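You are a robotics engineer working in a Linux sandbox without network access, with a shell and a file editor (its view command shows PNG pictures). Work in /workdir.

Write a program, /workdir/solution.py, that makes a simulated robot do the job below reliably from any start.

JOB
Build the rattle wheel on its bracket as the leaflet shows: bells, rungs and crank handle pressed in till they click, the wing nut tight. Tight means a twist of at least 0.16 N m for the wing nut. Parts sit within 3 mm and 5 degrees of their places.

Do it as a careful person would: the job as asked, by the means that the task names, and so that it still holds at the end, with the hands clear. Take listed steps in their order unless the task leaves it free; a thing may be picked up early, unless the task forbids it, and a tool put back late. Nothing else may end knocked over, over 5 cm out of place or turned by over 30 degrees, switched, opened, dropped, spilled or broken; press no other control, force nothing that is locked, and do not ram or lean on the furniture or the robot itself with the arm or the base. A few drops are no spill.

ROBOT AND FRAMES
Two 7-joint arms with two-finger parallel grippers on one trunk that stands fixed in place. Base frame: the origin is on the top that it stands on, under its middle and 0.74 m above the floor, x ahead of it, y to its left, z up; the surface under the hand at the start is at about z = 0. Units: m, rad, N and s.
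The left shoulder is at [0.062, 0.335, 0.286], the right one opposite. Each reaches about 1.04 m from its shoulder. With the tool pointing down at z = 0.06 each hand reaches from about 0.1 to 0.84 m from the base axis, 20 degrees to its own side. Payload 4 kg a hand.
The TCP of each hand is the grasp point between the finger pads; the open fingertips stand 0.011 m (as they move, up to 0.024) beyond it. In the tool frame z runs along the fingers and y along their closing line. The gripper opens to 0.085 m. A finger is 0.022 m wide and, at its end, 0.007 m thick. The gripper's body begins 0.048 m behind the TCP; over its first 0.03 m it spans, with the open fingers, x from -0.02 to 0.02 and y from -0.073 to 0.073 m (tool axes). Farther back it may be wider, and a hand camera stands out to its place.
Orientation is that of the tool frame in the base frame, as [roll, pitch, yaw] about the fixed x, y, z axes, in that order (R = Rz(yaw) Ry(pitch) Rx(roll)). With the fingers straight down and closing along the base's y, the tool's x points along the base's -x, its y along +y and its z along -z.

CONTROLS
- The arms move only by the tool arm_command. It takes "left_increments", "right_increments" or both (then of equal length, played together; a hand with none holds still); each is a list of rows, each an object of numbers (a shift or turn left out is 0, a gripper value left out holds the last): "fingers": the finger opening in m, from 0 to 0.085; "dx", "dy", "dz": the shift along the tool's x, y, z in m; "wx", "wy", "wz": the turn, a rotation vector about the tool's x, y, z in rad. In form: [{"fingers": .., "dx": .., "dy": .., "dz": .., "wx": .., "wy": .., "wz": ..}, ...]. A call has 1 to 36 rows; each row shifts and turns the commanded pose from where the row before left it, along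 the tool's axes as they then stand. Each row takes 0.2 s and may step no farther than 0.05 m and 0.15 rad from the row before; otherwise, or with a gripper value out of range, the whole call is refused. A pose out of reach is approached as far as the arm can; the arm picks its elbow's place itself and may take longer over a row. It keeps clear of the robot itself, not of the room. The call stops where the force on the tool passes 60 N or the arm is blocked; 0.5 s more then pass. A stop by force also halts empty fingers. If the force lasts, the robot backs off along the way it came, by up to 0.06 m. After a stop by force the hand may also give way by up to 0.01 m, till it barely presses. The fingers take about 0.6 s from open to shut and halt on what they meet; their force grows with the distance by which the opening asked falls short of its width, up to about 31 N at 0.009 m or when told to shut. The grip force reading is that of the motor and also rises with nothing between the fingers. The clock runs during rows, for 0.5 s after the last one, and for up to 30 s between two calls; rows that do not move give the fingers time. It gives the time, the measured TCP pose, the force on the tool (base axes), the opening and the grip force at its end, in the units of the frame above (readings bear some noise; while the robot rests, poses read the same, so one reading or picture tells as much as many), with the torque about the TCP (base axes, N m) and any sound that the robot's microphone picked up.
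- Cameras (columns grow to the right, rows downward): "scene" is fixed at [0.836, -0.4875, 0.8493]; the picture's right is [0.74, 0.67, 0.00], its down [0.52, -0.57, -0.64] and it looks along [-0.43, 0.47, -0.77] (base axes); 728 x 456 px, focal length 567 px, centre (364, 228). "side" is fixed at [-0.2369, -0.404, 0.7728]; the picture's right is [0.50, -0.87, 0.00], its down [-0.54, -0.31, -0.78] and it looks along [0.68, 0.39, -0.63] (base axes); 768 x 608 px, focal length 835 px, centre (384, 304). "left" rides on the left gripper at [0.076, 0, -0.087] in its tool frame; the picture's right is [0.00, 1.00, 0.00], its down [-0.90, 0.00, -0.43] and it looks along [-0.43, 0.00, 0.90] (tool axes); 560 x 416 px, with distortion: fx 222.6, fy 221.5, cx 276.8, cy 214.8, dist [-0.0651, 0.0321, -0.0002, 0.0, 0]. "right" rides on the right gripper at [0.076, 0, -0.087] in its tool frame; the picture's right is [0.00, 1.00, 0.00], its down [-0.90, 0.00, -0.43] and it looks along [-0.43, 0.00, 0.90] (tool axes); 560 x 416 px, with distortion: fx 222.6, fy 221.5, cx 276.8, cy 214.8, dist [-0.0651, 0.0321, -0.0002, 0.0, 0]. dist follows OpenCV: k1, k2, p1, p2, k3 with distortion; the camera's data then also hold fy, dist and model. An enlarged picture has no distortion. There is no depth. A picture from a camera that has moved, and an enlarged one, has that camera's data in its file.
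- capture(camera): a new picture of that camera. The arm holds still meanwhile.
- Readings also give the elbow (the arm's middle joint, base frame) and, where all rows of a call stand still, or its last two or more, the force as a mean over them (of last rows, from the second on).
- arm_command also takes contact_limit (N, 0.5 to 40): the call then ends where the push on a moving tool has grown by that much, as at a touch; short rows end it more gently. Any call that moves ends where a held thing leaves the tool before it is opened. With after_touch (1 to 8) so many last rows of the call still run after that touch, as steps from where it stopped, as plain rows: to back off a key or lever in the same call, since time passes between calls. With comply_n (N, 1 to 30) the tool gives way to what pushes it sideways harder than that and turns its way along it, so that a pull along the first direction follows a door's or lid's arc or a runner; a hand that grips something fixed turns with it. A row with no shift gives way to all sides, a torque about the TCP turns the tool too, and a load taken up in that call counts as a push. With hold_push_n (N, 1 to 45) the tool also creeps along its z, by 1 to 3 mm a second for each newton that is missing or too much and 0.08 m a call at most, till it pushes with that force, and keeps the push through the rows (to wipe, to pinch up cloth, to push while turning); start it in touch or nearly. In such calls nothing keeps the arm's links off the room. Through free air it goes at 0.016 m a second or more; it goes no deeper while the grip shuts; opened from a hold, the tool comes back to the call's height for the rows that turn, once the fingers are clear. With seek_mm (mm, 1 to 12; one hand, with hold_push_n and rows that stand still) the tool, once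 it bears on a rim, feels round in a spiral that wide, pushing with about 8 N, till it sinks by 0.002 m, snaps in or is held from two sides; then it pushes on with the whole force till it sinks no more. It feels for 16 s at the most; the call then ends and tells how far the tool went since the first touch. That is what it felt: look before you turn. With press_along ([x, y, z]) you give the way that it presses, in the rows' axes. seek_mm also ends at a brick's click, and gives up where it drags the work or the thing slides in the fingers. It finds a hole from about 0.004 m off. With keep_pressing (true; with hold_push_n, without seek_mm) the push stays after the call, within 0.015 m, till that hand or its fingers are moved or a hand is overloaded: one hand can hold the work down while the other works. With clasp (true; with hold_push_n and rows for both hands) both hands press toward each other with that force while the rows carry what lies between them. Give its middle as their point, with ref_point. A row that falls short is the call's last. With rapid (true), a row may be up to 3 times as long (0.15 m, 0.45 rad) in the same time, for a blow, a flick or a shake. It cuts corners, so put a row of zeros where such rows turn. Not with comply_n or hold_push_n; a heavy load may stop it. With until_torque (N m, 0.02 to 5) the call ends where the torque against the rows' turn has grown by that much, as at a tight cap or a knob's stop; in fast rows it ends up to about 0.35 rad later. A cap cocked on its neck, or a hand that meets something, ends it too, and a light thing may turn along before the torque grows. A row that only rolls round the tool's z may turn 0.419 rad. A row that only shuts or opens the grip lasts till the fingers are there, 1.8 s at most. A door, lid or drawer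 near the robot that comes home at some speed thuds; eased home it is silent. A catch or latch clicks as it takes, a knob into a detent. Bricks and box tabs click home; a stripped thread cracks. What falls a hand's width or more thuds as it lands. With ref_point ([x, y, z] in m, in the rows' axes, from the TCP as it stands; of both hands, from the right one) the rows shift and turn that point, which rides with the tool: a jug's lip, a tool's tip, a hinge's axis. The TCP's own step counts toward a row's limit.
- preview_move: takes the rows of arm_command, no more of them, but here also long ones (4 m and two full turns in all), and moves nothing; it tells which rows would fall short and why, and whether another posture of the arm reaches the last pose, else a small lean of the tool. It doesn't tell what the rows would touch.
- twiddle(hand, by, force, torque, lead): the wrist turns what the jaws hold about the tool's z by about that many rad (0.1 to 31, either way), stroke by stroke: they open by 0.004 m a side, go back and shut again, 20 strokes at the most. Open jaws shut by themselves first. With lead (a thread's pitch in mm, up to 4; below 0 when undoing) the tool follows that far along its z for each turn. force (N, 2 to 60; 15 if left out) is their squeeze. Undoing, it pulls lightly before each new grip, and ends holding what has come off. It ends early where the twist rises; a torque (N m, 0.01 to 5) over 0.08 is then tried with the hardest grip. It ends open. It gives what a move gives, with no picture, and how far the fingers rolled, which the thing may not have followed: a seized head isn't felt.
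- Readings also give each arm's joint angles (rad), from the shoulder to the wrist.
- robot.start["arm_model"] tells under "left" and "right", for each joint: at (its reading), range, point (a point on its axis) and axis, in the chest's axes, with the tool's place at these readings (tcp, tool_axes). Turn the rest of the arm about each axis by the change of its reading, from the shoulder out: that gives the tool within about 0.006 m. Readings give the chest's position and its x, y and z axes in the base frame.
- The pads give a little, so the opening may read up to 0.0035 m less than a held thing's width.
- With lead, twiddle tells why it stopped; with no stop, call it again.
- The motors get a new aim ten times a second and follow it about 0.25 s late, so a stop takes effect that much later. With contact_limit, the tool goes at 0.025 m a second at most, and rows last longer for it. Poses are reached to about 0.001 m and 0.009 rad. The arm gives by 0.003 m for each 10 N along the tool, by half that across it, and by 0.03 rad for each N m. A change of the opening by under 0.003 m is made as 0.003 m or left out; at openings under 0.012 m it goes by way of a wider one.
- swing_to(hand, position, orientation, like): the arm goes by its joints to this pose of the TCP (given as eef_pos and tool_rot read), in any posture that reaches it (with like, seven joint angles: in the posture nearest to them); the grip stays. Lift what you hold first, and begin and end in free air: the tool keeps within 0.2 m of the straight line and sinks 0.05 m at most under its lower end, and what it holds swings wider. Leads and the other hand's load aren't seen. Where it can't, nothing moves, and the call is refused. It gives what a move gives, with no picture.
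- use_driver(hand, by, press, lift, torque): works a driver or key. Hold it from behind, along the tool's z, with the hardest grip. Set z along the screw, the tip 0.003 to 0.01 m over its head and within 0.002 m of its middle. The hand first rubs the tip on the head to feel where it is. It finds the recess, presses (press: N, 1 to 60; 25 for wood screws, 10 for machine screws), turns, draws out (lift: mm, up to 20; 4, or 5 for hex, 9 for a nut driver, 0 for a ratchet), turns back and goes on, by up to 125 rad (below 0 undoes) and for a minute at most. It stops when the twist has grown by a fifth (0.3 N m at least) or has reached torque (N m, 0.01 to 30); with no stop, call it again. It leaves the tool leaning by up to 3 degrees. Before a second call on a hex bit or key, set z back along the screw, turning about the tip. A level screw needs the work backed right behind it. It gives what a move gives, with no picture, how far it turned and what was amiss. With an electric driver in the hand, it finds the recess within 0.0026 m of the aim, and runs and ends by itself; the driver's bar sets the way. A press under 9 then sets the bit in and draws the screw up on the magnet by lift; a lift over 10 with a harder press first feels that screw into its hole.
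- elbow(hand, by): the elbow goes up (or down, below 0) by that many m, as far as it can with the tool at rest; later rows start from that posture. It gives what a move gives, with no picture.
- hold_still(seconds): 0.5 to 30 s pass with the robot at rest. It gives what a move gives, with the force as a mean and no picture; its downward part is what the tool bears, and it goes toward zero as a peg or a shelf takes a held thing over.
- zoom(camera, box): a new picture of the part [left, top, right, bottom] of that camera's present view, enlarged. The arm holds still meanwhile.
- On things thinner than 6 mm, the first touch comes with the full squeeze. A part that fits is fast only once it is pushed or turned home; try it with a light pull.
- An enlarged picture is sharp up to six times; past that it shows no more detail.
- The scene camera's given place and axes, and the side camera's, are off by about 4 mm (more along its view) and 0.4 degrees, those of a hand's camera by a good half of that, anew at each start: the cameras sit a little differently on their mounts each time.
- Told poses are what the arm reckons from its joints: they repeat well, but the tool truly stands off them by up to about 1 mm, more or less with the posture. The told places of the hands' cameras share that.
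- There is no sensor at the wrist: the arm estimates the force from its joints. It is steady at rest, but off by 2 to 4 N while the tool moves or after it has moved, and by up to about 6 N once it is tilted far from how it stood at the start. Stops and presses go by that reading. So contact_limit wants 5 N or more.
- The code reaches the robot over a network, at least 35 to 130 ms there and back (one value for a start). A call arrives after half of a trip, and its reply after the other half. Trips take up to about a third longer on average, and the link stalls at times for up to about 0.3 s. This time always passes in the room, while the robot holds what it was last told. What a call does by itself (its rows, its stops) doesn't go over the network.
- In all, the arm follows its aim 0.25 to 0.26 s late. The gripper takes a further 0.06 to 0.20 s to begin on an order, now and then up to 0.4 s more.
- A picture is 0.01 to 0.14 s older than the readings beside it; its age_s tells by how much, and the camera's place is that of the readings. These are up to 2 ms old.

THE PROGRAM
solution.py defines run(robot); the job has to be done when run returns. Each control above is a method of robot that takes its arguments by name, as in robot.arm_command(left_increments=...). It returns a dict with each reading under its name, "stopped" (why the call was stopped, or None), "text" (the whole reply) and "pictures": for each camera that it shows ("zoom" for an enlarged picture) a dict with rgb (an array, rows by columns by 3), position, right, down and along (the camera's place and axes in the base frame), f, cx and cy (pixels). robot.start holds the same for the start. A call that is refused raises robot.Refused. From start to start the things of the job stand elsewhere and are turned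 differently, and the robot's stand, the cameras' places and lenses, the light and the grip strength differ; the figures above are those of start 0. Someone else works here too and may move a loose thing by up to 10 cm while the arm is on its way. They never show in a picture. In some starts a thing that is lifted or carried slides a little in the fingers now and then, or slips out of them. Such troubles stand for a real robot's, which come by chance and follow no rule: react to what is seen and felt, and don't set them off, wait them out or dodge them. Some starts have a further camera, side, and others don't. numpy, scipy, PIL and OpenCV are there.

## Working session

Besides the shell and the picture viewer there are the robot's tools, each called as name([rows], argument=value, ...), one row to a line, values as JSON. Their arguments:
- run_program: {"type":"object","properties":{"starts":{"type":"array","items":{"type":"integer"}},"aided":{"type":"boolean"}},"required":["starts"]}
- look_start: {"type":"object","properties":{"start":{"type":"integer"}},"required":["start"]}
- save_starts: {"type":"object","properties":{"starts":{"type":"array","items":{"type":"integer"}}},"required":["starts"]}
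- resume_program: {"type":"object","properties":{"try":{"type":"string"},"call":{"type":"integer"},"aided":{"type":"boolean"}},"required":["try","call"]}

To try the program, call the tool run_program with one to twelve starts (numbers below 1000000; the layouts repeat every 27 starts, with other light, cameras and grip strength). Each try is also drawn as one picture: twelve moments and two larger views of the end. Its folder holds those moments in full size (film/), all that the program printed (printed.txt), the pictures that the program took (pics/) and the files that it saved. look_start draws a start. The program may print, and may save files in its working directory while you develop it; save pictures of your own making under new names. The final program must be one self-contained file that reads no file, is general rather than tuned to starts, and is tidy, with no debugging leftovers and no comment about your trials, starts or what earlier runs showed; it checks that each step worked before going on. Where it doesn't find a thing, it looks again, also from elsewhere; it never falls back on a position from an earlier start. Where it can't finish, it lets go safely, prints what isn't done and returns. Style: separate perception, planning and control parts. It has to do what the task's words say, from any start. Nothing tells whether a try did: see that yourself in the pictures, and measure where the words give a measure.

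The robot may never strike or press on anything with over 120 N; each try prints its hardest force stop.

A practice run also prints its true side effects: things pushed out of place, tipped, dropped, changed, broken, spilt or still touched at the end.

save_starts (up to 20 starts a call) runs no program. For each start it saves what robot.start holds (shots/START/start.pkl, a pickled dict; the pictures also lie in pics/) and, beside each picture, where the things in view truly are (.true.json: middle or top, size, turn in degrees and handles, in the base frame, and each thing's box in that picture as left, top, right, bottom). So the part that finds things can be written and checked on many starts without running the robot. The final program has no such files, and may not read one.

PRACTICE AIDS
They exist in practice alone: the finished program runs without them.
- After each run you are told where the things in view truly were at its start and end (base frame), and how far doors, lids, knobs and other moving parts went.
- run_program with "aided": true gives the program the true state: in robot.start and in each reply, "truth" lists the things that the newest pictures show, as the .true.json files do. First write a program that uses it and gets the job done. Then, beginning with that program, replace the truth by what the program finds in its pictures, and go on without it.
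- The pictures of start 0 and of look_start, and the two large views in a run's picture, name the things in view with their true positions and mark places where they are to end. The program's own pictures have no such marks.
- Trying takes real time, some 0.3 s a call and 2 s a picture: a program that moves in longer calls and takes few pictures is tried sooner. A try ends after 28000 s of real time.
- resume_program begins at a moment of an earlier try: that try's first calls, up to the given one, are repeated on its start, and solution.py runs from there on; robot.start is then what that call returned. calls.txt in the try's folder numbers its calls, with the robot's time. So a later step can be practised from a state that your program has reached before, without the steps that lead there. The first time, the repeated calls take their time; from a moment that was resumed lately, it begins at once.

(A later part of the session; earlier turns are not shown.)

run_program(starts=[17,18,19,20,21])

```text
start 17: the program ran to its end; ended at 650 s after 458 calls; force stops 0; side effects: none; picture: runs/057_start17/film.png
truly, at the start (base frame, m): axle spacer middle [0.552, -0.266, 0.027], turned 42.0 degrees; hub disc middle [0.671, -0.43, 0.029], turned 101.0 degrees; cover disc middle [0.548, -0.564, 0.013], turned 117.0 degrees; nylon washer middle [0.518, -0.229, 0.029], turned 42.0 degrees; spool rung middle [0.477, -0.333, 0.037], turned 42.0 degrees; spool rung middle [0.44, -0.367, 0.037], turned 42.0 degrees; spool rung middle [0.444, -0.296, 0.037], turned 42.0 degrees; spool rung middle [0.407, -0.329, 0.037], turned 42.0 degrees; spool rung middle [0.41, -0.259, 0.037], turned 42.0 degrees; spool rung middle [0.373, -0.292, 0.037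], turned 42.0 degrees; brass bell middle [0.514, -0.299, 0.034], turned 42.0 degrees; brass bell middle [0.481, -0.262, 0.034], turned 42.0 degrees; crank handle middle [0.447, -0.225, 0.035], turned 42.0 degrees; wing nut middle [0.484, -0.192, 0.03], turned -148.0 degrees; rattle wheel leaflet middle [0.327, -0.621, 0.133], turned 136.0 degrees; checked napkin middle [0.297, -0.042, 0.001], its own corners [[0.508, -0.041, 0.002], [0.297, 0.17, 0.0], [0.085, -0.042, 0.0], [0.297, -0.254, 0.0]], 100% lying open
truly, at the end (base frame, m): axle spacer middle [0.52, -0.4, 0.023], turned 39.0 degrees; hub disc middle [0.52, -0.4, 0.059], turned 134.0 degrees; cover disc middle [0.52, -0.4, 0.101], turned 134.0 degrees; nylon washer middle [0.52, -0.4, 0.117], turned 46.0 degrees; spool rung middle [0.532, -0.358, 0.066], turned 149.0 degrees; spool rung middle [0.477, -0.41, 0.066], turned 72.0 degrees; spool rung middle [0.562, -0.39, 0.066], turned 41.0 degrees; spool rung middle [0.507, -0.442, 0.066], turned 87.0 degrees; spool rung middle [0.489, -0.368, 0.066], turned 93.0 degrees; spool rung middle [0.55, -0.432, 0.066], turned 103.0 degrees; brass bell middle [0.495, -0.393, 0.056], turned -15.0 degrees; brass bell middle [0.545, -0.408, 0.056], turned -18.0 degrees; crank handle middle [0.478, -0.387, 0.113], turned -22.0 degrees; wing nut middle [0.52, -0.4, 0.13], turned -165.0 degrees; rattle wheel leaflet middle [0.327, -0.621, 0.133], turned 136.0 degrees

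start 18: the program ran to its end; ended at 696 s after 467 calls; force stops 0; side effects: none; picture: runs/057_start18/film.png
truly, at the start (base frame, m): axle spacer middle [0.491, -0.125, 0.027], turned -101.0 degrees; hub disc middle [0.312, -0.192, 0.029], turned 40.0 degrees; cover disc middle [0.295, 0.101, 0.013], turned -52.0 degrees; nylon washer middle [0.54, -0.135, 0.029], turned -101.0 degrees; spool rung middle [0.51, -0.027, 0.037], turned -101.0 degrees; spool rung middle [0.52, 0.022, 0.037], turned -101.0 degrees; spool rung middle [0.559, -0.037, 0.037], turned -101.0 degrees; spool rung middle [0.569, 0.012, 0.037], turned -101.0 degrees; spool rung middle [0.608, -0.047, 0.037], turned -101.0 degrees; spool rung middle [0.618, 0.002, 0.037], turned -101.0 degrees; brass bell middle [0.501, -0.076, 0.034], turned -101.0 degrees; brass bell middle [0.55, -0.086, 0.034], turned -101.0 degrees; crank handle middle [0.599, -0.096, 0.035], turned -101.0 degrees; wing nut middle [0.589, -0.145, 0.03], turned 69.0 degrees; rattle wheel leaflet middle [0.433, 0.322, 0.133], turned -2.0 degrees; parts holder middle [0.554, -0.061, 0.016], turned -11.0 degrees
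truly, at the end (base frame, m): axle spacer middle [0.4, 0.015, 0.023], turned -60.0 degrees; hub disc middle [0.4, 0.015, 0.059], turned 179.0 degrees; cover disc middle [0.4, 0.015, 0.101], turned -1.0 degrees; nylon washer middle [0.4, 0.015, 0.117], turned -75.0 degrees; spool rung middle [0.378, 0.053, 0.066], turned 28.0 degrees; spool rung middle [0.421, -0.024, 0.066], turned 31.0 degrees; spool rung middle [0.444, 0.014, 0.066], turned 28.0 degrees; spool rung middle [0.356, 0.015, 0.066], turned 31.0 degrees; spool rung middle [0.422, 0.053, 0.066], turned 45.0 degrees; spool rung middle [0.377, -0.023, 0.066], turned 46.0 degrees; brass bell middle [0.422, 0.028, 0.056], turned 39.0 degrees; brass bell middle [0.377, 0.002, 0.056], turned 31.0 degrees; crank handle middle [0.438, 0.036, 0.113], turned -90.0 degrees; wing nut middle [0.4, 0.015, 0.13], turned 90.0 degrees; rattle wheel leaflet middle [0.433, 0.322, 0.133], turned -2.0 degrees

start 19: the program ran to its end; ended at 666 s after 442 calls; force stops 0; side effects: none; picture: runs/057_start19/film.png
truly, at the start (base frame, m): axle spacer middle [0.441, -0.132, 0.027], turned -110.0 degrees; hub disc middle [0.188, -0.038, 0.029], turned 73.0 degrees; cover disc middle [0.278, 0.142, 0.013], turned 11.0 degrees; nylon washer middle [0.488, -0.149, 0.029], turned -110.0 degrees; spool rung middle [0.475, -0.038, 0.037], turned -110.0 degrees; spool rung middle [0.491, 0.009, 0.037], turned -110.0 degrees; spool rung middle [0.522, -0.055, 0.037], turned -110.0 degrees; spool rung middle [0.538, -0.008, 0.037], turned -110.0 degrees; spool rung middle [0.569, -0.072, 0.037], turned -110.0 degrees; spool rung middle [0.586, -0.025, 0.037], turned -110.0 degrees; brass bell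 middle [0.458, -0.085, 0.034], turned -110.0 degrees; brass bell middle [0.505, -0.102, 0.034], turned -110.0 degrees; crank handle middle [0.552, -0.119, 0.035], turned -110.0 degrees; wing nut middle [0.535, -0.166, 0.03], turned 60.0 degrees; rattle wheel leaflet middle [0.41, 0.335, 0.133], turned -3.0 degrees; parts holder middle [0.513, -0.078, 0.016], turned -20.0 degrees
truly, at the end (base frame, m): axle spacer middle [0.399, 0.015, 0.023], turned -134.0 degrees; hub disc middle [0.4, 0.015, 0.059], turned 1.0 degrees; cover disc middle [0.4, 0.015, 0.101], turned 0.0 degrees; nylon washer middle [0.4, 0.015, 0.117], turned -78.0 degrees; spool rung middle [0.422, -0.023, 0.066], turned -150.0 degrees; spool rung middle [0.377, 0.053, 0.066], turned -148.0 degrees; spool rung middle [0.356, 0.014, 0.066], turned -150.0 degrees; spool rung middle [0.444, 0.015, 0.066], turned -149.0 degrees; spool rung middle [0.378, -0.023, 0.066], turned -135.0 degrees; spool rung middle [0.421, 0.053, 0.066], turned -134.0 degrees; brass bell middle [0.377, 0.002, 0.056], turned -137.0 degrees; brass bell middle [0.422, 0.028, 0.056], turned -147.0 degrees; crank handle middle [0.438, 0.037, 0.113], turned -90.0 degrees; wing nut middle [0.4, 0.015, 0.13], turned 90.0 degrees; rattle wheel leaflet middle [0.41, 0.335, 0.133], turned -3.0 degrees

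start 20: the program ran to its end; ended at 647 s after 472 calls; force stops 0; side effects: none; picture: runs/057_start20/film.png
truly, at the start (base frame, m): axle spacer middle [0.482, -0.026, 0.027], turned -83.0 degrees; hub disc middle [0.205, -0.127, 0.029], turned -154.0 degrees; cover disc middle [0.284, 0.113, 0.013], turned -22.0 degrees; nylon washer middle [0.532, -0.019, 0.029], turned -83.0 degrees; spool rung middle [0.469, 0.073, 0.037], turned -83.0 degrees; spool rung middle [0.463, 0.123, 0.037], turned -83.0 degrees; spool rung middle [0.519, 0.08, 0.037], turned -83.0 degrees; spool rung middle [0.512, 0.13, 0.037], turned -83.0 degrees; spool rung middle [0.569, 0.086, 0.037], turned -83.0 degrees; spool rung middle [0.562, 0.136, 0.037], turned -83.0 degrees; brass bell middle [0.476, 0.024, 0.034], turned -83.0 degrees; brass bell middle [0.525, 0.03, 0.034], turned -83.0 degrees; crank handle middle [0.575, 0.037, 0.035], turned -83.0 degrees; wing nut middle [0.581, -0.013, 0.03], turned 87.0 degrees; rattle wheel leaflet middle [0.439, 0.318, 0.133], turned 2.0 degrees; parts holder middle [0.522, 0.055, 0.016], turned 7.0 degrees
truly, at the end (base frame, m): axle spacer middle [0.4, 0.015, 0.023], turned -106.0 degrees; hub disc middle [0.4, 0.015, 0.059], turned -180.0 degrees; cover disc middle [0.4, 0.015, 0.101], turned 0.0 degrees; nylon washer middle [0.4, 0.015, 0.117], turned -91.0 degrees; spool rung middle [0.422, -0.023, 0.066], turned -149.0 degrees; spool rung middle [0.378, 0.053, 0.066], turned -167.0 degrees; spool rung middle [0.356, 0.015, 0.066], turned -168.0 degrees; spool rung middle [0.422, 0.053, 0.066], turned -163.0 degrees; spool rung middle [0.378, -0.023, 0.066], turned -156.0 degrees; spool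 rung middle [0.444, 0.015, 0.066], turned -163.0 degrees; brass bell middle [0.377, 0.002, 0.056], turned 118.0 degrees; brass bell middle [0.422, 0.028, 0.056], turned -146.0 degrees; crank handle middle [0.438, 0.037, 0.113], turned -63.0 degrees; wing nut middle [0.4, 0.015, 0.13], turned 120.0 degrees; rattle wheel leaflet middle [0.439, 0.318, 0.133], turned 2.0 degrees

start 21: the program ran to its end; ended at 678 s after 474 calls; force stops 0; side effects: none; picture: runs/057_start21/film.png
truly, at the start (base frame, m): axle spacer middle [0.506, -0.102, 0.027], turned -93.0 degrees; hub disc middle [0.357, -0.229, 0.029], turned 22.0 degrees; cover disc middle [0.158, 0.127, 0.013], turned -129.0 degrees; nylon washer middle [0.556, -0.104, 0.029], turned -93.0 degrees; spool rung middle [0.511, -0.002, 0.037], turned -93.0 degrees; spool rung middle [0.514, 0.048, 0.037], turned -93.0 degrees; spool rung middle [0.561, -0.004, 0.037], turned -93.0 degrees; spool rung middle [0.564, 0.045, 0.037], turned -93.0 degrees; spool rung middle [0.611, -0.007, 0.037], turned -93.0 degrees; spool rung middle [0.614, 0.043, 0.037], turned -93.0 degrees; brass bell middle [0.509, -0.052, 0.034], turned -93.0 degrees; brass bell middle [0.559, -0.054, 0.034], turned -93.0 degrees; crank handle middle [0.609, -0.057, 0.035], turned -93.0 degrees; wing nut middle [0.606, -0.107, 0.03], turned 77.0 degrees; rattle wheel leaflet middle [0.523, 0.244, 0.133], turned -16.0 degrees; parts holder middle [0.56, -0.029, 0.016], turned -3.0 degrees
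truly, at the end (base frame, m): axle spacer middle [0.4, 0.015, 0.023], turned -58.0 degrees; hub disc middle [0.4, 0.015, 0.059], turned 178.0 degrees; cover disc middle [0.4, 0.015, 0.101], turned -1.0 degrees; nylon washer middle [0.4, 0.015, 0.117], turned -89.0 degrees; spool rung middle [0.379, 0.053, 0.066], turned 42.0 degrees; spool rung middle [0.42, -0.024, 0.066], turned 45.0 degrees; spool rung middle [0.423, 0.052, 0.066], turned 29.0 degrees; spool rung middle [0.356, 0.016, 0.066], turned 28.0 degrees; spool rung middle [0.444, 0.013, 0.066], turned 43.0 degrees; spool rung middle [0.376, -0.023, 0.066], turned 46.0 degrees; brass bell middle [0.423, 0.027, 0.056], turned 41.0 degrees; brass bell middle [0.377, 0.002, 0.056], turned 29.0 degrees; crank handle middle [0.438, 0.036, 0.113], turned -76.0 degrees; wing nut middle [0.4, 0.015, 0.13], turned 90.0 degrees; rattle wheel leaflet middle [0.523, 0.244, 0.133], turned -16.0 degrees
```

View /workdir/runs/057_start17/film.png

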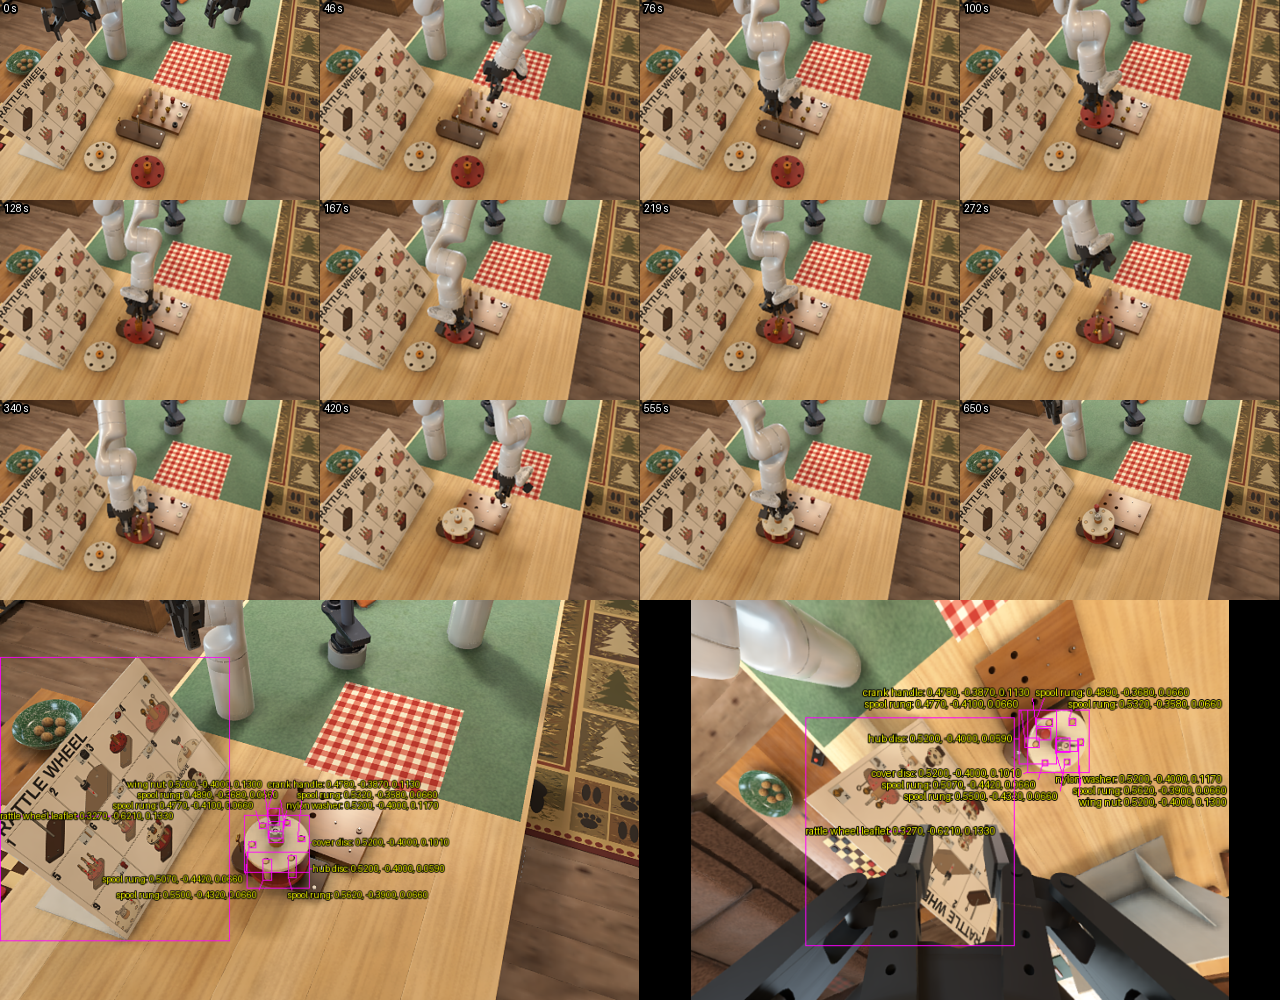

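```bash
cd /workdir; md5sum solution.py; for s in 17 18 19 20 21; do echo == $s; ls runs/057_start$s | tr '\n' ' '; echo; cat runs/057_start$s/printed.txt; done; tail -30 runs/057_start17/calls.txt | cut -c1-200
```

```text
5abda0c6450437b370866e648e68ce3b  solution.py
== 17
calls.txt film film.png pics printed.txt solution.py 
== 18
calls.txt film film.png pics printed.txt solution.py 
== 19
calls.txt film film.png pics printed.txt solution.py 
== 20
calls.txt film film.png pics printed.txt solution.py 
== 21
calls.txt film film.png pics printed.txt solution.py 
429 616.8 s arm_command
430 618.1 s arm_command
431 619.1 s arm_command
432 620.0 s arm_command
433 621.0 s arm_command
434 621.9 s arm_command
435 623.9 s arm_command
436 625.3 s arm_command
437 626.5 s arm_command
438 627.8 s arm_command
439 627.9 s zoom
440 628.9 s arm_command
441 630.0 s arm_command
442 631.0 s arm_command
443 631.7 s arm_command
444 632.8 s arm_command
445 635.8 s arm_command
446 635.9 s zoom
447 636.0 s zoom
448 637.6 s arm_command
449 637.7 s zoom
450 639.3 s arm_command
451 641.4 s arm_command
452 642.5 s arm_command
453 643.5 s arm_command
454 644.4 s arm_command
455 645.4 s arm_command
456 646.5 s arm_command
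457 646.6 s zoom
458 650.2 s arm_command
```

run_program(starts=[22,23,24,25,26])

```text
start 22: the program ran to its end; ended at 600 s after 432 calls; force stops 0; side effects: none; picture: runs/058_start22/film.png
truly, at the start (base frame, m): axle spacer middle [0.516, -0.06, 0.027], turned -92.0 degrees; hub disc middle [0.28, -0.064, 0.029], turned -155.0 degrees; cover disc middle [0.316, 0.132, 0.013], turned -12.0 degrees; nylon washer middle [0.566, -0.061, 0.029], turned -92.0 degrees; spool rung middle [0.519, 0.04, 0.037], turned -92.0 degrees; spool rung middle [0.52, 0.09, 0.037], turned -92.0 degrees; spool rung middle [0.569, 0.039, 0.037], turned -92.0 degrees; spool rung middle [0.57, 0.089, 0.037], turned -92.0 degrees; spool rung middle [0.619, 0.037, 0.037], turned -92.0 degrees; spool rung middle [0.62, 0.087, 0.037], turned -92.0 degrees; brass bell middle [0.517, -0.01, 0.034], turned -92.0 degrees; brass bell middle [0.567, -0.011, 0.034], turned -92.0 degrees; crank handle middle [0.617, -0.013, 0.035], turned -92.0 degrees; wing nut middle [0.616, -0.063, 0.03], turned 78.0 degrees; parts holder middle [0.568, 0.014, 0.016], turned -2.0 degrees; rattle wheel leaflet middle [0.489, 0.328, 0.133], turned 0.0 degrees
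truly, at the end (base frame, m): axle spacer middle [0.4, 0.015, 0.023], turned -108.0 degrees; hub disc middle [0.4, 0.015, 0.059], turned 179.0 degrees; cover disc middle [0.4, 0.015, 0.101], turned -1.0 degrees; nylon washer middle [0.4, 0.015, 0.117], turned -91.0 degrees; spool rung middle [0.421, -0.024, 0.066], turned -75.0 degrees; spool rung middle [0.378, 0.053, 0.066], turned -156.0 degrees; spool rung middle [0.377, -0.023, 0.066], turned -152.0 degrees; spool rung middle [0.444, 0.014, 0.066], turned -150.0 degrees; spool rung middle [0.356, 0.016, 0.066], turned -153.0 degrees; spool rung middle [0.422, 0.052, 0.066], turned -151.0 degrees; brass bell middle [0.422, 0.027, 0.056], turned -149.0 degrees; brass bell middle [0.377, 0.002, 0.056], turned -153.0 degrees; crank handle middle [0.438, 0.036, 0.113], turned -61.0 degrees; wing nut middle [0.4, 0.015, 0.13], turned 120.0 degrees; rattle wheel leaflet middle [0.489, 0.328, 0.133], turned 0.0 degrees

start 23: the program ran to its end; ended at 605 s after 425 calls; force stops 0; side effects: none; picture: runs/058_start23/film.png
truly, at the start (base frame, m): axle spacer middle [0.456, -0.098, 0.027], turned -77.0 degrees; hub disc middle [0.249, -0.126, 0.029], turned -170.0 degrees; cover disc middle [0.162, 0.028, 0.013], turned -4.0 degrees; nylon washer middle [0.505, -0.087, 0.029], turned -77.0 degrees; spool rung middle [0.434, -0.001, 0.037], turned -77.0 degrees; spool rung middle [0.423, 0.048, 0.037], turned -77.0 degrees; spool rung middle [0.483, 0.01, 0.037], turned -77.0 degrees; spool rung middle [0.472, 0.059, 0.037], turned -77.0 degrees; spool rung middle [0.532, 0.021, 0.037], turned -77.0 degrees; spool rung middle [0.52, 0.07, 0.037], turned -77.0 degrees; brass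 bell middle [0.445, -0.049, 0.034], turned -77.0 degrees; brass bell middle [0.494, -0.038, 0.034], turned -77.0 degrees; crank handle middle [0.543, -0.027, 0.035], turned -77.0 degrees; wing nut middle [0.554, -0.076, 0.03], turned 93.0 degrees; rattle wheel leaflet middle [0.447, 0.269, 0.133], turned 6.0 degrees; parts holder middle [0.488, -0.014, 0.016], turned 13.0 degrees
truly, at the end (base frame, m): axle spacer middle [0.35, -0.035, 0.023], turned -104.0 degrees; hub disc middle [0.35, -0.035, 0.059], turned -178.0 degrees; cover disc middle [0.35, -0.035, 0.101], turned 1.0 degrees; nylon washer middle [0.35, -0.035, 0.117], turned -62.0 degrees; spool rung middle [0.373, -0.073, 0.066], turned -102.0 degrees; spool rung middle [0.327, 0.002, 0.066], turned -119.0 degrees; spool rung middle [0.329, -0.074, 0.066], turned -93.0 degrees; spool rung middle [0.394, -0.034, 0.066], turned -104.0 degrees; spool rung middle [0.37, 0.003, 0.066], turned -87.0 degrees; spool rung middle [0.306, -0.036, 0.066], turned -151.0 degrees; brass bell middle [0.327, -0.049, 0.056], turned -136.0 degrees; brass bell middle [0.372, -0.022, 0.056], turned -144.0 degrees; crank handle middle [0.387, -0.013, 0.113], turned -134.0 degrees; wing nut middle [0.35, -0.035, 0.13], turned 119.0 degrees; rattle wheel leaflet middle [0.447, 0.269, 0.133], turned 6.0 degrees

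start 24: the program ran to its end; ended at 645 s after 434 calls; force stops 0; side effects: none; picture: runs/058_start24/film.png
truly, at the start (base frame, m): axle spacer middle [0.52, -0.123, 0.027], turned -77.0 degrees; hub disc middle [0.275, -0.229, 0.029], turned 100.0 degrees; cover disc middle [0.187, 0.067, 0.013], turned 149.0 degrees; nylon washer middle [0.569, -0.112, 0.029], turned -77.0 degrees; spool rung middle [0.497, -0.026, 0.037], turned -77.0 degrees; spool rung middle [0.486, 0.023, 0.037], turned -77.0 degrees; spool rung middle [0.546, -0.014, 0.037], turned -77.0 degrees; spool rung middle [0.535, 0.034, 0.037], turned -77.0 degrees; spool rung middle [0.595, -0.003, 0.037], turned -77.0 degrees; spool rung middle [0.583, 0.046, 0.037], turned -77.0 degrees; brass bell middle [0.509, -0.075, 0.034], turned -77.0 degrees; brass bell middle [0.557, -0.063, 0.034], turned -77.0 degrees; crank handle middle [0.606, -0.052, 0.035], turned -77.0 degrees; wing nut middle [0.618, -0.1, 0.03], turned 93.0 degrees; rattle wheel leaflet middle [0.415, 0.289, 0.133], turned -5.0 degrees; parts holder middle [0.552, -0.039, 0.016], turned 13.0 degrees
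truly, at the end (base frame, m): axle spacer middle [0.4, 0.015, 0.023], turned -108.0 degrees; hub disc middle [0.4, 0.015, 0.059], turned 0.0 degrees; cover disc middle [0.4, 0.015, 0.101], turned -1.0 degrees; nylon washer middle [0.4, 0.015, 0.117], turned -63.0 degrees; spool rung middle [0.422, -0.023, 0.066], turned 153.0 degrees; spool rung middle [0.378, 0.053, 0.066], turned 133.0 degrees; spool rung middle [0.444, 0.015, 0.066], turned 150.0 degrees; spool rung middle [0.356, 0.015, 0.066], turned 151.0 degrees; spool rung middle [0.378, -0.023, 0.066], turned 123.0 degrees; spool rung middle [0.422, 0.053, 0.066], turned 118.0 degrees; brass bell middle [0.422, 0.028, 0.056], turned -151.0 degrees; brass bell middle [0.377, 0.002, 0.056], turned -135.0 degrees; crank handle middle [0.438, 0.036, 0.113], turned -104.0 degrees; wing nut middle [0.4, 0.015, 0.13], turned 135.0 degrees; rattle wheel leaflet middle [0.415, 0.289, 0.133], turned -5.0 degrees

start 25: the program ran to its end; ended at 731 s after 503 calls; force stops 0; side effects: none; picture: runs/058_start25/film.png
truly, at the start (base frame, m): axle spacer middle [0.615, 0.097, 0.027], turned 82.0 degrees; hub disc middle [0.709, 0.22, 0.029], turned 173.0 degrees; cover disc middle [0.919, -0.03, 0.013], turned 142.0 degrees; nylon washer middle [0.565, 0.104, 0.029], turned 82.0 degrees; spool rung middle [0.601, -0.002, 0.037], turned 82.0 degrees; spool rung middle [0.595, -0.052, 0.037], turned 82.0 degrees; spool rung middle [0.552, 0.004, 0.037], turned 82.0 degrees; spool rung middle [0.545, -0.045, 0.037], turned 82.0 degrees; spool rung middle [0.502, 0.011, 0.037], turned 82.0 degrees; spool rung middle [0.496, -0.038, 0.037], turned 82.0 degrees; brass bell middle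 [0.608, 0.047, 0.034], turned 82.0 degrees; brass bell middle [0.559, 0.054, 0.034], turned 82.0 degrees; crank handle middle [0.509, 0.061, 0.035], turned 82.0 degrees; wing nut middle [0.516, 0.11, 0.03], turned -108.0 degrees; checked napkin middle [0.29, 0.13, 0.001], its own corners [[0.438, 0.28, 0.002], [0.14, 0.28, 0.0], [0.14, -0.02, 0.0], [0.44, -0.02, 0.0]], 100% lying open; parts holder middle [0.555, 0.029, 0.016], turned 172.0 degrees
truly, at the end (base frame, m): axle spacer middle [0.7, 0.035, 0.023], turned 124.0 degrees; hub disc middle [0.7, 0.035, 0.059], turned 0.0 degrees; cover disc middle [0.7, 0.035, 0.101], turned -179.0 degrees; nylon washer middle [0.7, 0.036, 0.117], turned 78.0 degrees; spool rung middle [0.656, 0.035, 0.066], turned 126.0 degrees; spool rung middle [0.678, -0.003, 0.066], turned 163.0 degrees; spool rung middle [0.678, 0.073, 0.066], turned 153.0 degrees; spool rung middle [0.722, -0.003, 0.066], turned 150.0 degrees; spool rung middle [0.722, 0.073, 0.066], turned -148.0 degrees; spool rung middle [0.744, 0.035, 0.066], turned 162.0 degrees; brass bell middle [0.723, 0.048, 0.056], turned -32.0 degrees; brass bell middle [0.678, 0.022, 0.056], turned -151.0 degrees; crank handle middle [0.662, 0.012, 0.113], turned 121.0 degrees; wing nut middle [0.7, 0.035, 0.13], turned 0.0 degrees

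start 26: the program ran to its end; ended at 656 s after 454 calls; force stops 0; side effects: none; picture: runs/058_start26/film.png
truly, at the start (base frame, m): axle spacer middle [0.481, -0.099, 0.027], turned -94.0 degrees; hub disc middle [0.22, -0.086, 0.029], turned -89.0 degrees; cover disc middle [0.312, 0.128, 0.013], turned -7.0 degrees; nylon washer middle [0.531, -0.102, 0.029], turned -94.0 degrees; spool rung middle [0.487, 0.0, 0.037], turned -94.0 degrees; spool rung middle [0.49, 0.05, 0.037], turned -94.0 degrees; spool rung middle [0.537, -0.003, 0.037], turned -94.0 degrees; spool rung middle [0.54, 0.047, 0.037], turned -94.0 degrees; spool rung middle [0.587, -0.006, 0.037], turned -94.0 degrees; spool rung middle [0.59, 0.044, 0.037], turned -94.0 degrees; brass bell middle [0.484, -0.049, 0.034], turned -94.0 degrees; brass bell middle [0.534, -0.053, 0.034], turned -94.0 degrees; crank handle middle [0.584, -0.056, 0.035], turned -94.0 degrees; wing nut middle [0.581, -0.106, 0.03], turned 76.0 degrees; rattle wheel leaflet middle [0.432, 0.316, 0.133], turned 3.0 degrees
truly, at the end (base frame, m): axle spacer middle [0.4, 0.015, 0.023], turned -63.0 degrees; hub disc middle [0.4, 0.015, 0.059], turned -1.0 degrees; cover disc middle [0.4, 0.015, 0.101], turned 0.0 degrees; nylon washer middle [0.4, 0.015, 0.117], turned -76.0 degrees; spool rung middle [0.378, 0.053, 0.066], turned 15.0 degrees; spool rung middle [0.421, -0.024, 0.066], turned 16.0 degrees; spool rung middle [0.444, 0.014, 0.066], turned 28.0 degrees; spool rung middle [0.377, -0.023, 0.066], turned 31.0 degrees; spool rung middle [0.422, 0.053, 0.066], turned 27.0 degrees; spool rung middle [0.356, 0.015, 0.066], turned 26.0 degrees; brass bell middle [0.422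, 0.028, 0.056], turned 43.0 degrees; brass bell middle [0.377, 0.002, 0.056], turned 34.0 degrees; crank handle middle [0.438, 0.037, 0.113], turned -75.0 degrees; wing nut middle [0.4, 0.015, 0.13], turned 90.0 degrees; rattle wheel leaflet middle [0.432, 0.316, 0.133], turned 3.0 degrees
```

```bash
cd /workdir; for r in runs/057_* runs/058_*; do echo "$r: $(cat $r/printed.txt | tr '\n' '|')"; done; for s in 108 110 112 118 119 121; do echo == $s; grep -c -i snap runs/056_start$s/out.txt; grep -o -i "heard: [a-z ,]*" runs/056_start$s/out.txt | sort | uniq -c | tr '\n' ';'; echo; n=$(grep '== done wing nut' runs/056_start$s/out.txt | sed 's/.*call \([0-9]*\).*/\1/'); W=130 dev/lg 056_start$s $((n-9)) $((n-3)) | grep '^  #'; done
```

```text
runs/057_start17: 
runs/057_start18: 
runs/057_start19: 
runs/057_start20: 
runs/057_start21: 
runs/058_start22: 
runs/058_start23: 
runs/058_start24: 
runs/058_start25: 
runs/058_start26: 
== 108
9
      9 heard: snap;
  #423 644s r (400.9 16.5 148.6 h32 t0.1) n36 until_t=0.35 F[-0.3, 0.3, -0.9] Tz0.25 g19.2 q7 -0.86 stopped in row 31 (right hand)
  #424 645s r hold_still (400.5 16.2 148.6 h32 t0.1) n0 seconds=0.5 F[0.0, 0.1, -0.5] Tz0.26 g21.6 q7 -0.86  
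  #425 646s r (400.8 16.2 148.2 h28 t0.1) n1 until_t=1.0 F[-0.2, 0.8, -0.6] Tz0.19 g21.6 q7 -0.92  
  #426 647s r hold_still (400.6 16.2 148.3 h28 t0.1) n0 seconds=0.5 F[-0.2, 1.0, -0.6] Tz0.18 g21.6 q7 -0.92  
  #427 648s r (400.1 16.2 148.3 h24 t0.0) n1 until_t=1.0 F[-0.4, -0.2, 0.1] Tz0.47 g20.4 q7 -0.97  
  #428 649s r hold_still (400.1 16.2 148.3 h24 t0.1) n0 seconds=0.5 F[-0.2, 0.0, 0.3] Tz0.48 g20.4 q7 -0.97  
  #429 650s r (400.2 15.9 148.2 h34 t0.2) n2 until_t=1.0 F[-0.8, 0.8, -0.1] Tz0.14 g20.8 q7 -0.82 stopped in row 2 (right hand): t
== 110
9
      9 heard: snap;
  #396 573s r (400.3 15.3 148.1 h151 t-0.1) n10  F[-0.8, 0.5, 0.7] Tz0.04 g48.0 q7 0.96  
  #397 574s r (400.4 15.3 148.2 h151 t-0.2) n1  F[-0.7, 0.6, 1.0] Tz0.04 g20.8 q7 0.95  
  #398 581s r (400.5 15.5 148.2 h53 t0.1) n36 until_t=0.35 F[1.2, 0.3, 0.0] Tz0.07 g30.1 q7 -0.61 stopped in row 26 (right hand): 
  #399 582s r hold_still (400.5 15.5 148.1 h52 t0.1) n0 seconds=0.5 F[2.1, -0.2, 0.5] Tz0.10 g21.1 q7 -0.61  
  #400 583s r (400.5 15.6 148.1 h49 t0.2) n1 until_t=1.0 F[2.2, -1.1, 2.2] Tz0.69 g22.4 q7 -0.66  
  #401 584s r hold_still (400.4 15.3 148.8 h49 t0.2) n0 seconds=0.5 F[2.0, 0.6, -0.5] Tz0.46 g22.7 q7 -0.67  
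  #402 586s r (400.2 15.1 147.5 h58 t0.1) n2 until_t=1.0 F[0.4, 1.3, 1.3] Tz0.05 g20.8 q7 -0.51 stopped in row 2 (right hand): the
== 112
9
      9 heard: snap;
  #501 753s r (697.5 -13.9 148.1 h-78 t-7.0) n26 until_t=0.35 F[-0.5, -1.9, 1.5] Tz0.17 g22.0 q7 -1.99  
  #502 754s r (697.5 -13.9 148.1 h-78 t-7.0) n1  F[-0.2, -1.8, 1.4] Tz0.14 g47.5 q7 -1.99  
  #503 758s r (697.2 -14.4 149.1 h132 t-7.1) n10  F[0.4, -1.6, 0.9] Tz0.09 g47.5 q7 1.53  
  #504 759s r (697.2 -14.8 148.2 h132 t-7.0) n1  F[-0.6, -1.4, 0.9] Tz0.10 g20.8 q7 1.54  
  #505 766s r (697.9 -14.3 149.0 h19 t6.8) n36 until_t=0.35 F[1.0, -2.2, 1.1] Tz0.67 g23.5 q7 -0.37 stopped in row 31 (right hand)
  #506 767s r hold_still (697.9 -14.3 149.0 h19 t6.7) n0 seconds=0.5 F[1.2, -1.8, 0.6] Tz0.67 g23.5 q7 -0.37  
  #507 768s r (697.7 -14.0 148.7 h28 t6.8) n2 until_t=1.0 F[-0.1, -3.2, 0.6] Tz0.03 g21.3 q7 -0.22 stopped in row 2 (right hand): 
== 118
9
      9 heard: snap;
  #400 612s r (590.5 -470.7 148.9 h-31 t-0.2) n1 until_t=1.0 F[0.7, -0.5, 0.5] Tz0.10 g22.8 q7 -0.64  
  #401 613s r hold_still (590.5 -470.7 148.9 h-30 t-0.2) n0 seconds=0.5 F[0.6, -0.4, 0.5] Tz0.11 g22.3 q7 -0.64  
  #402 614s r (590.5 -470.7 148.7 h-35 t-0.2) n1 until_t=1.0 F[0.7, -4.1, 1.0] Tz0.38 g20.5 q7 -0.69  
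  #403 615s r hold_still (590.5 -470.7 148.7 h-35 t-0.2) n0 seconds=0.5 F[0.5, -3.9, 1.2] Tz0.37 g20.5 q7 -0.69  
  #404 616s r (590.1 -470.7 148.7 h-39 t-0.3) n1 until_t=1.0 F[-0.5, -2.2, 0.2] Tz0.06 g22.3 q7 -0.76 stopped in row 1 (right hand
  #405 618s r hold_still (590.4 -470.5 148.5 h-39 t-0.2) n0 seconds=0.5 F[-0.5, -1.7, 0.8] Tz-0.07 g26.5 q7 -0.76  
  #406 618s r (590.4 -470.7 148.8 h-29 t0.0) n2 until_t=1.0 F[-1.9, -1.0, 0.3] Tz-0.24 g17.7 q7 -0.61 stopped in row 2 (right hand
== 119
9
      9 heard: snap;
  #380 560s r (400.3 15.2 149.2 h60 t0.3) n1 until_t=1.0 F[0.2, -1.2, 1.9] Tz0.08 g24.5 q7 -0.47  
  #381 561s r hold_still (400.4 15.2 149.1 h59 t0.3) n0 seconds=0.5 F[0.9, -0.3, 1.9] Tz0.09 g20.8 q7 -0.48  
  #382 562s r (400.2 15.6 150.0 h56 t0.4) n1 until_t=1.0 F[2.5, -1.2, 0.8] Tz-0.04 g24.8 q7 -0.53  
  #383 564s r hold_still (400.4 15.7 149.9 h56 t0.4) n0 seconds=0.5 F[2.5, -0.9, 1.6] Tz0.01 g21.1 q7 -0.53  
  #384 565s r (400.4 15.4 149.6 h52 t0.6) n1 until_t=1.0 F[2.0, 0.0, 0.5] Tz-0.04 g22.9 q7 -0.58  
  #385 566s r hold_still (400.5 15.4 149.4 h53 t0.4) n0 seconds=0.5 F[1.8, -1.2, 0.9] Tz0.84 g21.1 q7 -0.57  
  #386 567s r (400.5 15.7 150.3 h61 t0.5) n2 until_t=1.0 F[1.0, 0.1, -0.5] Tz-0.09 g21.1 q7 -0.44  
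== 121
9
      9 heard: snap;
  #437 641s r (399.2 15.7 149.0 h83 t0.3) n36 until_t=0.35 F[2.7, 2.8, -1.6] Tz-0.04 g30.4 q7 -0.15 stopped in row 19 (right hand)
  #438 642s r hold_still (399.4 15.3 149.2 h82 t0.4) n0 seconds=0.5 F[3.5, 3.0, -1.9] Tz0.01 g21.2 q7 -0.16  
  #439 643s r (399.4 15.4 149.1 h79 t0.5) n1 until_t=1.0 F[2.7, 1.3, -1.1] Tz0.59 g22.3 q7 -0.20  
  #440 644s r hold_still (399.5 15.6 149.7 h79 t0.4) n0 seconds=0.5 F[2.0, 2.0, -1.2] Tz0.41 g23.2 q7 -0.21  
  #441 646s r (399.2 15.9 149.7 h77 t0.5) n1 until_t=1.0 F[0.4, 5.1, -1.5] Tz1.30 g23.9 q7 -0.24  
  #442 647s r hold_still (399.2 15.9 149.8 h76 t0.5) n0 seconds=0.5 F[0.1, 5.4, -1.6] Tz1.28 g23.9 q7 -0.25  
  #443 648s r (399.6 15.5 149.2 h84 t0.4) n2 until_t=1.0 F[0.5, 2.5, -1.7] Tz0.01 g20.7 q7 -0.13 stopped in row 2 (right hand): th
```

View /workdir/runs/058_start25/film.png

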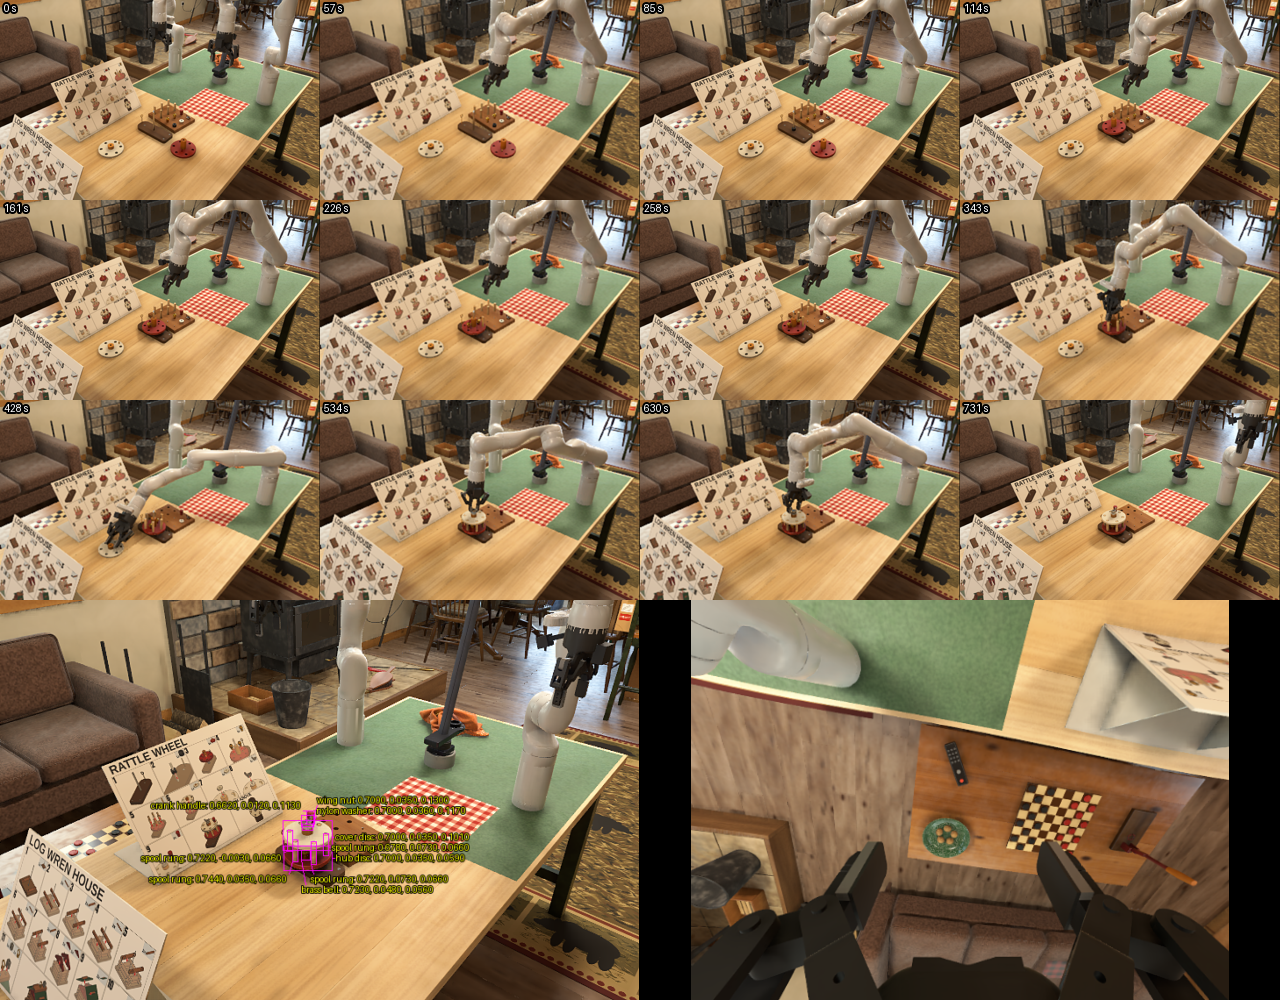

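```bash
cd /workdir; cat runs/*/out.txt | grep -o -i "heard: [a-z ,]*" | sort | uniq -c | sort -rn; cat runs/*/out.txt | grep -c '== done wing nut'; grep -l -i crack runs/*/out.txt runs/*/printed.txt; grep -n -i "crack" src/*.py
```

```text
    389 heard: snap
     15 heard: thud
      1 heard: thud, thud
      1 heard: pop
33
```

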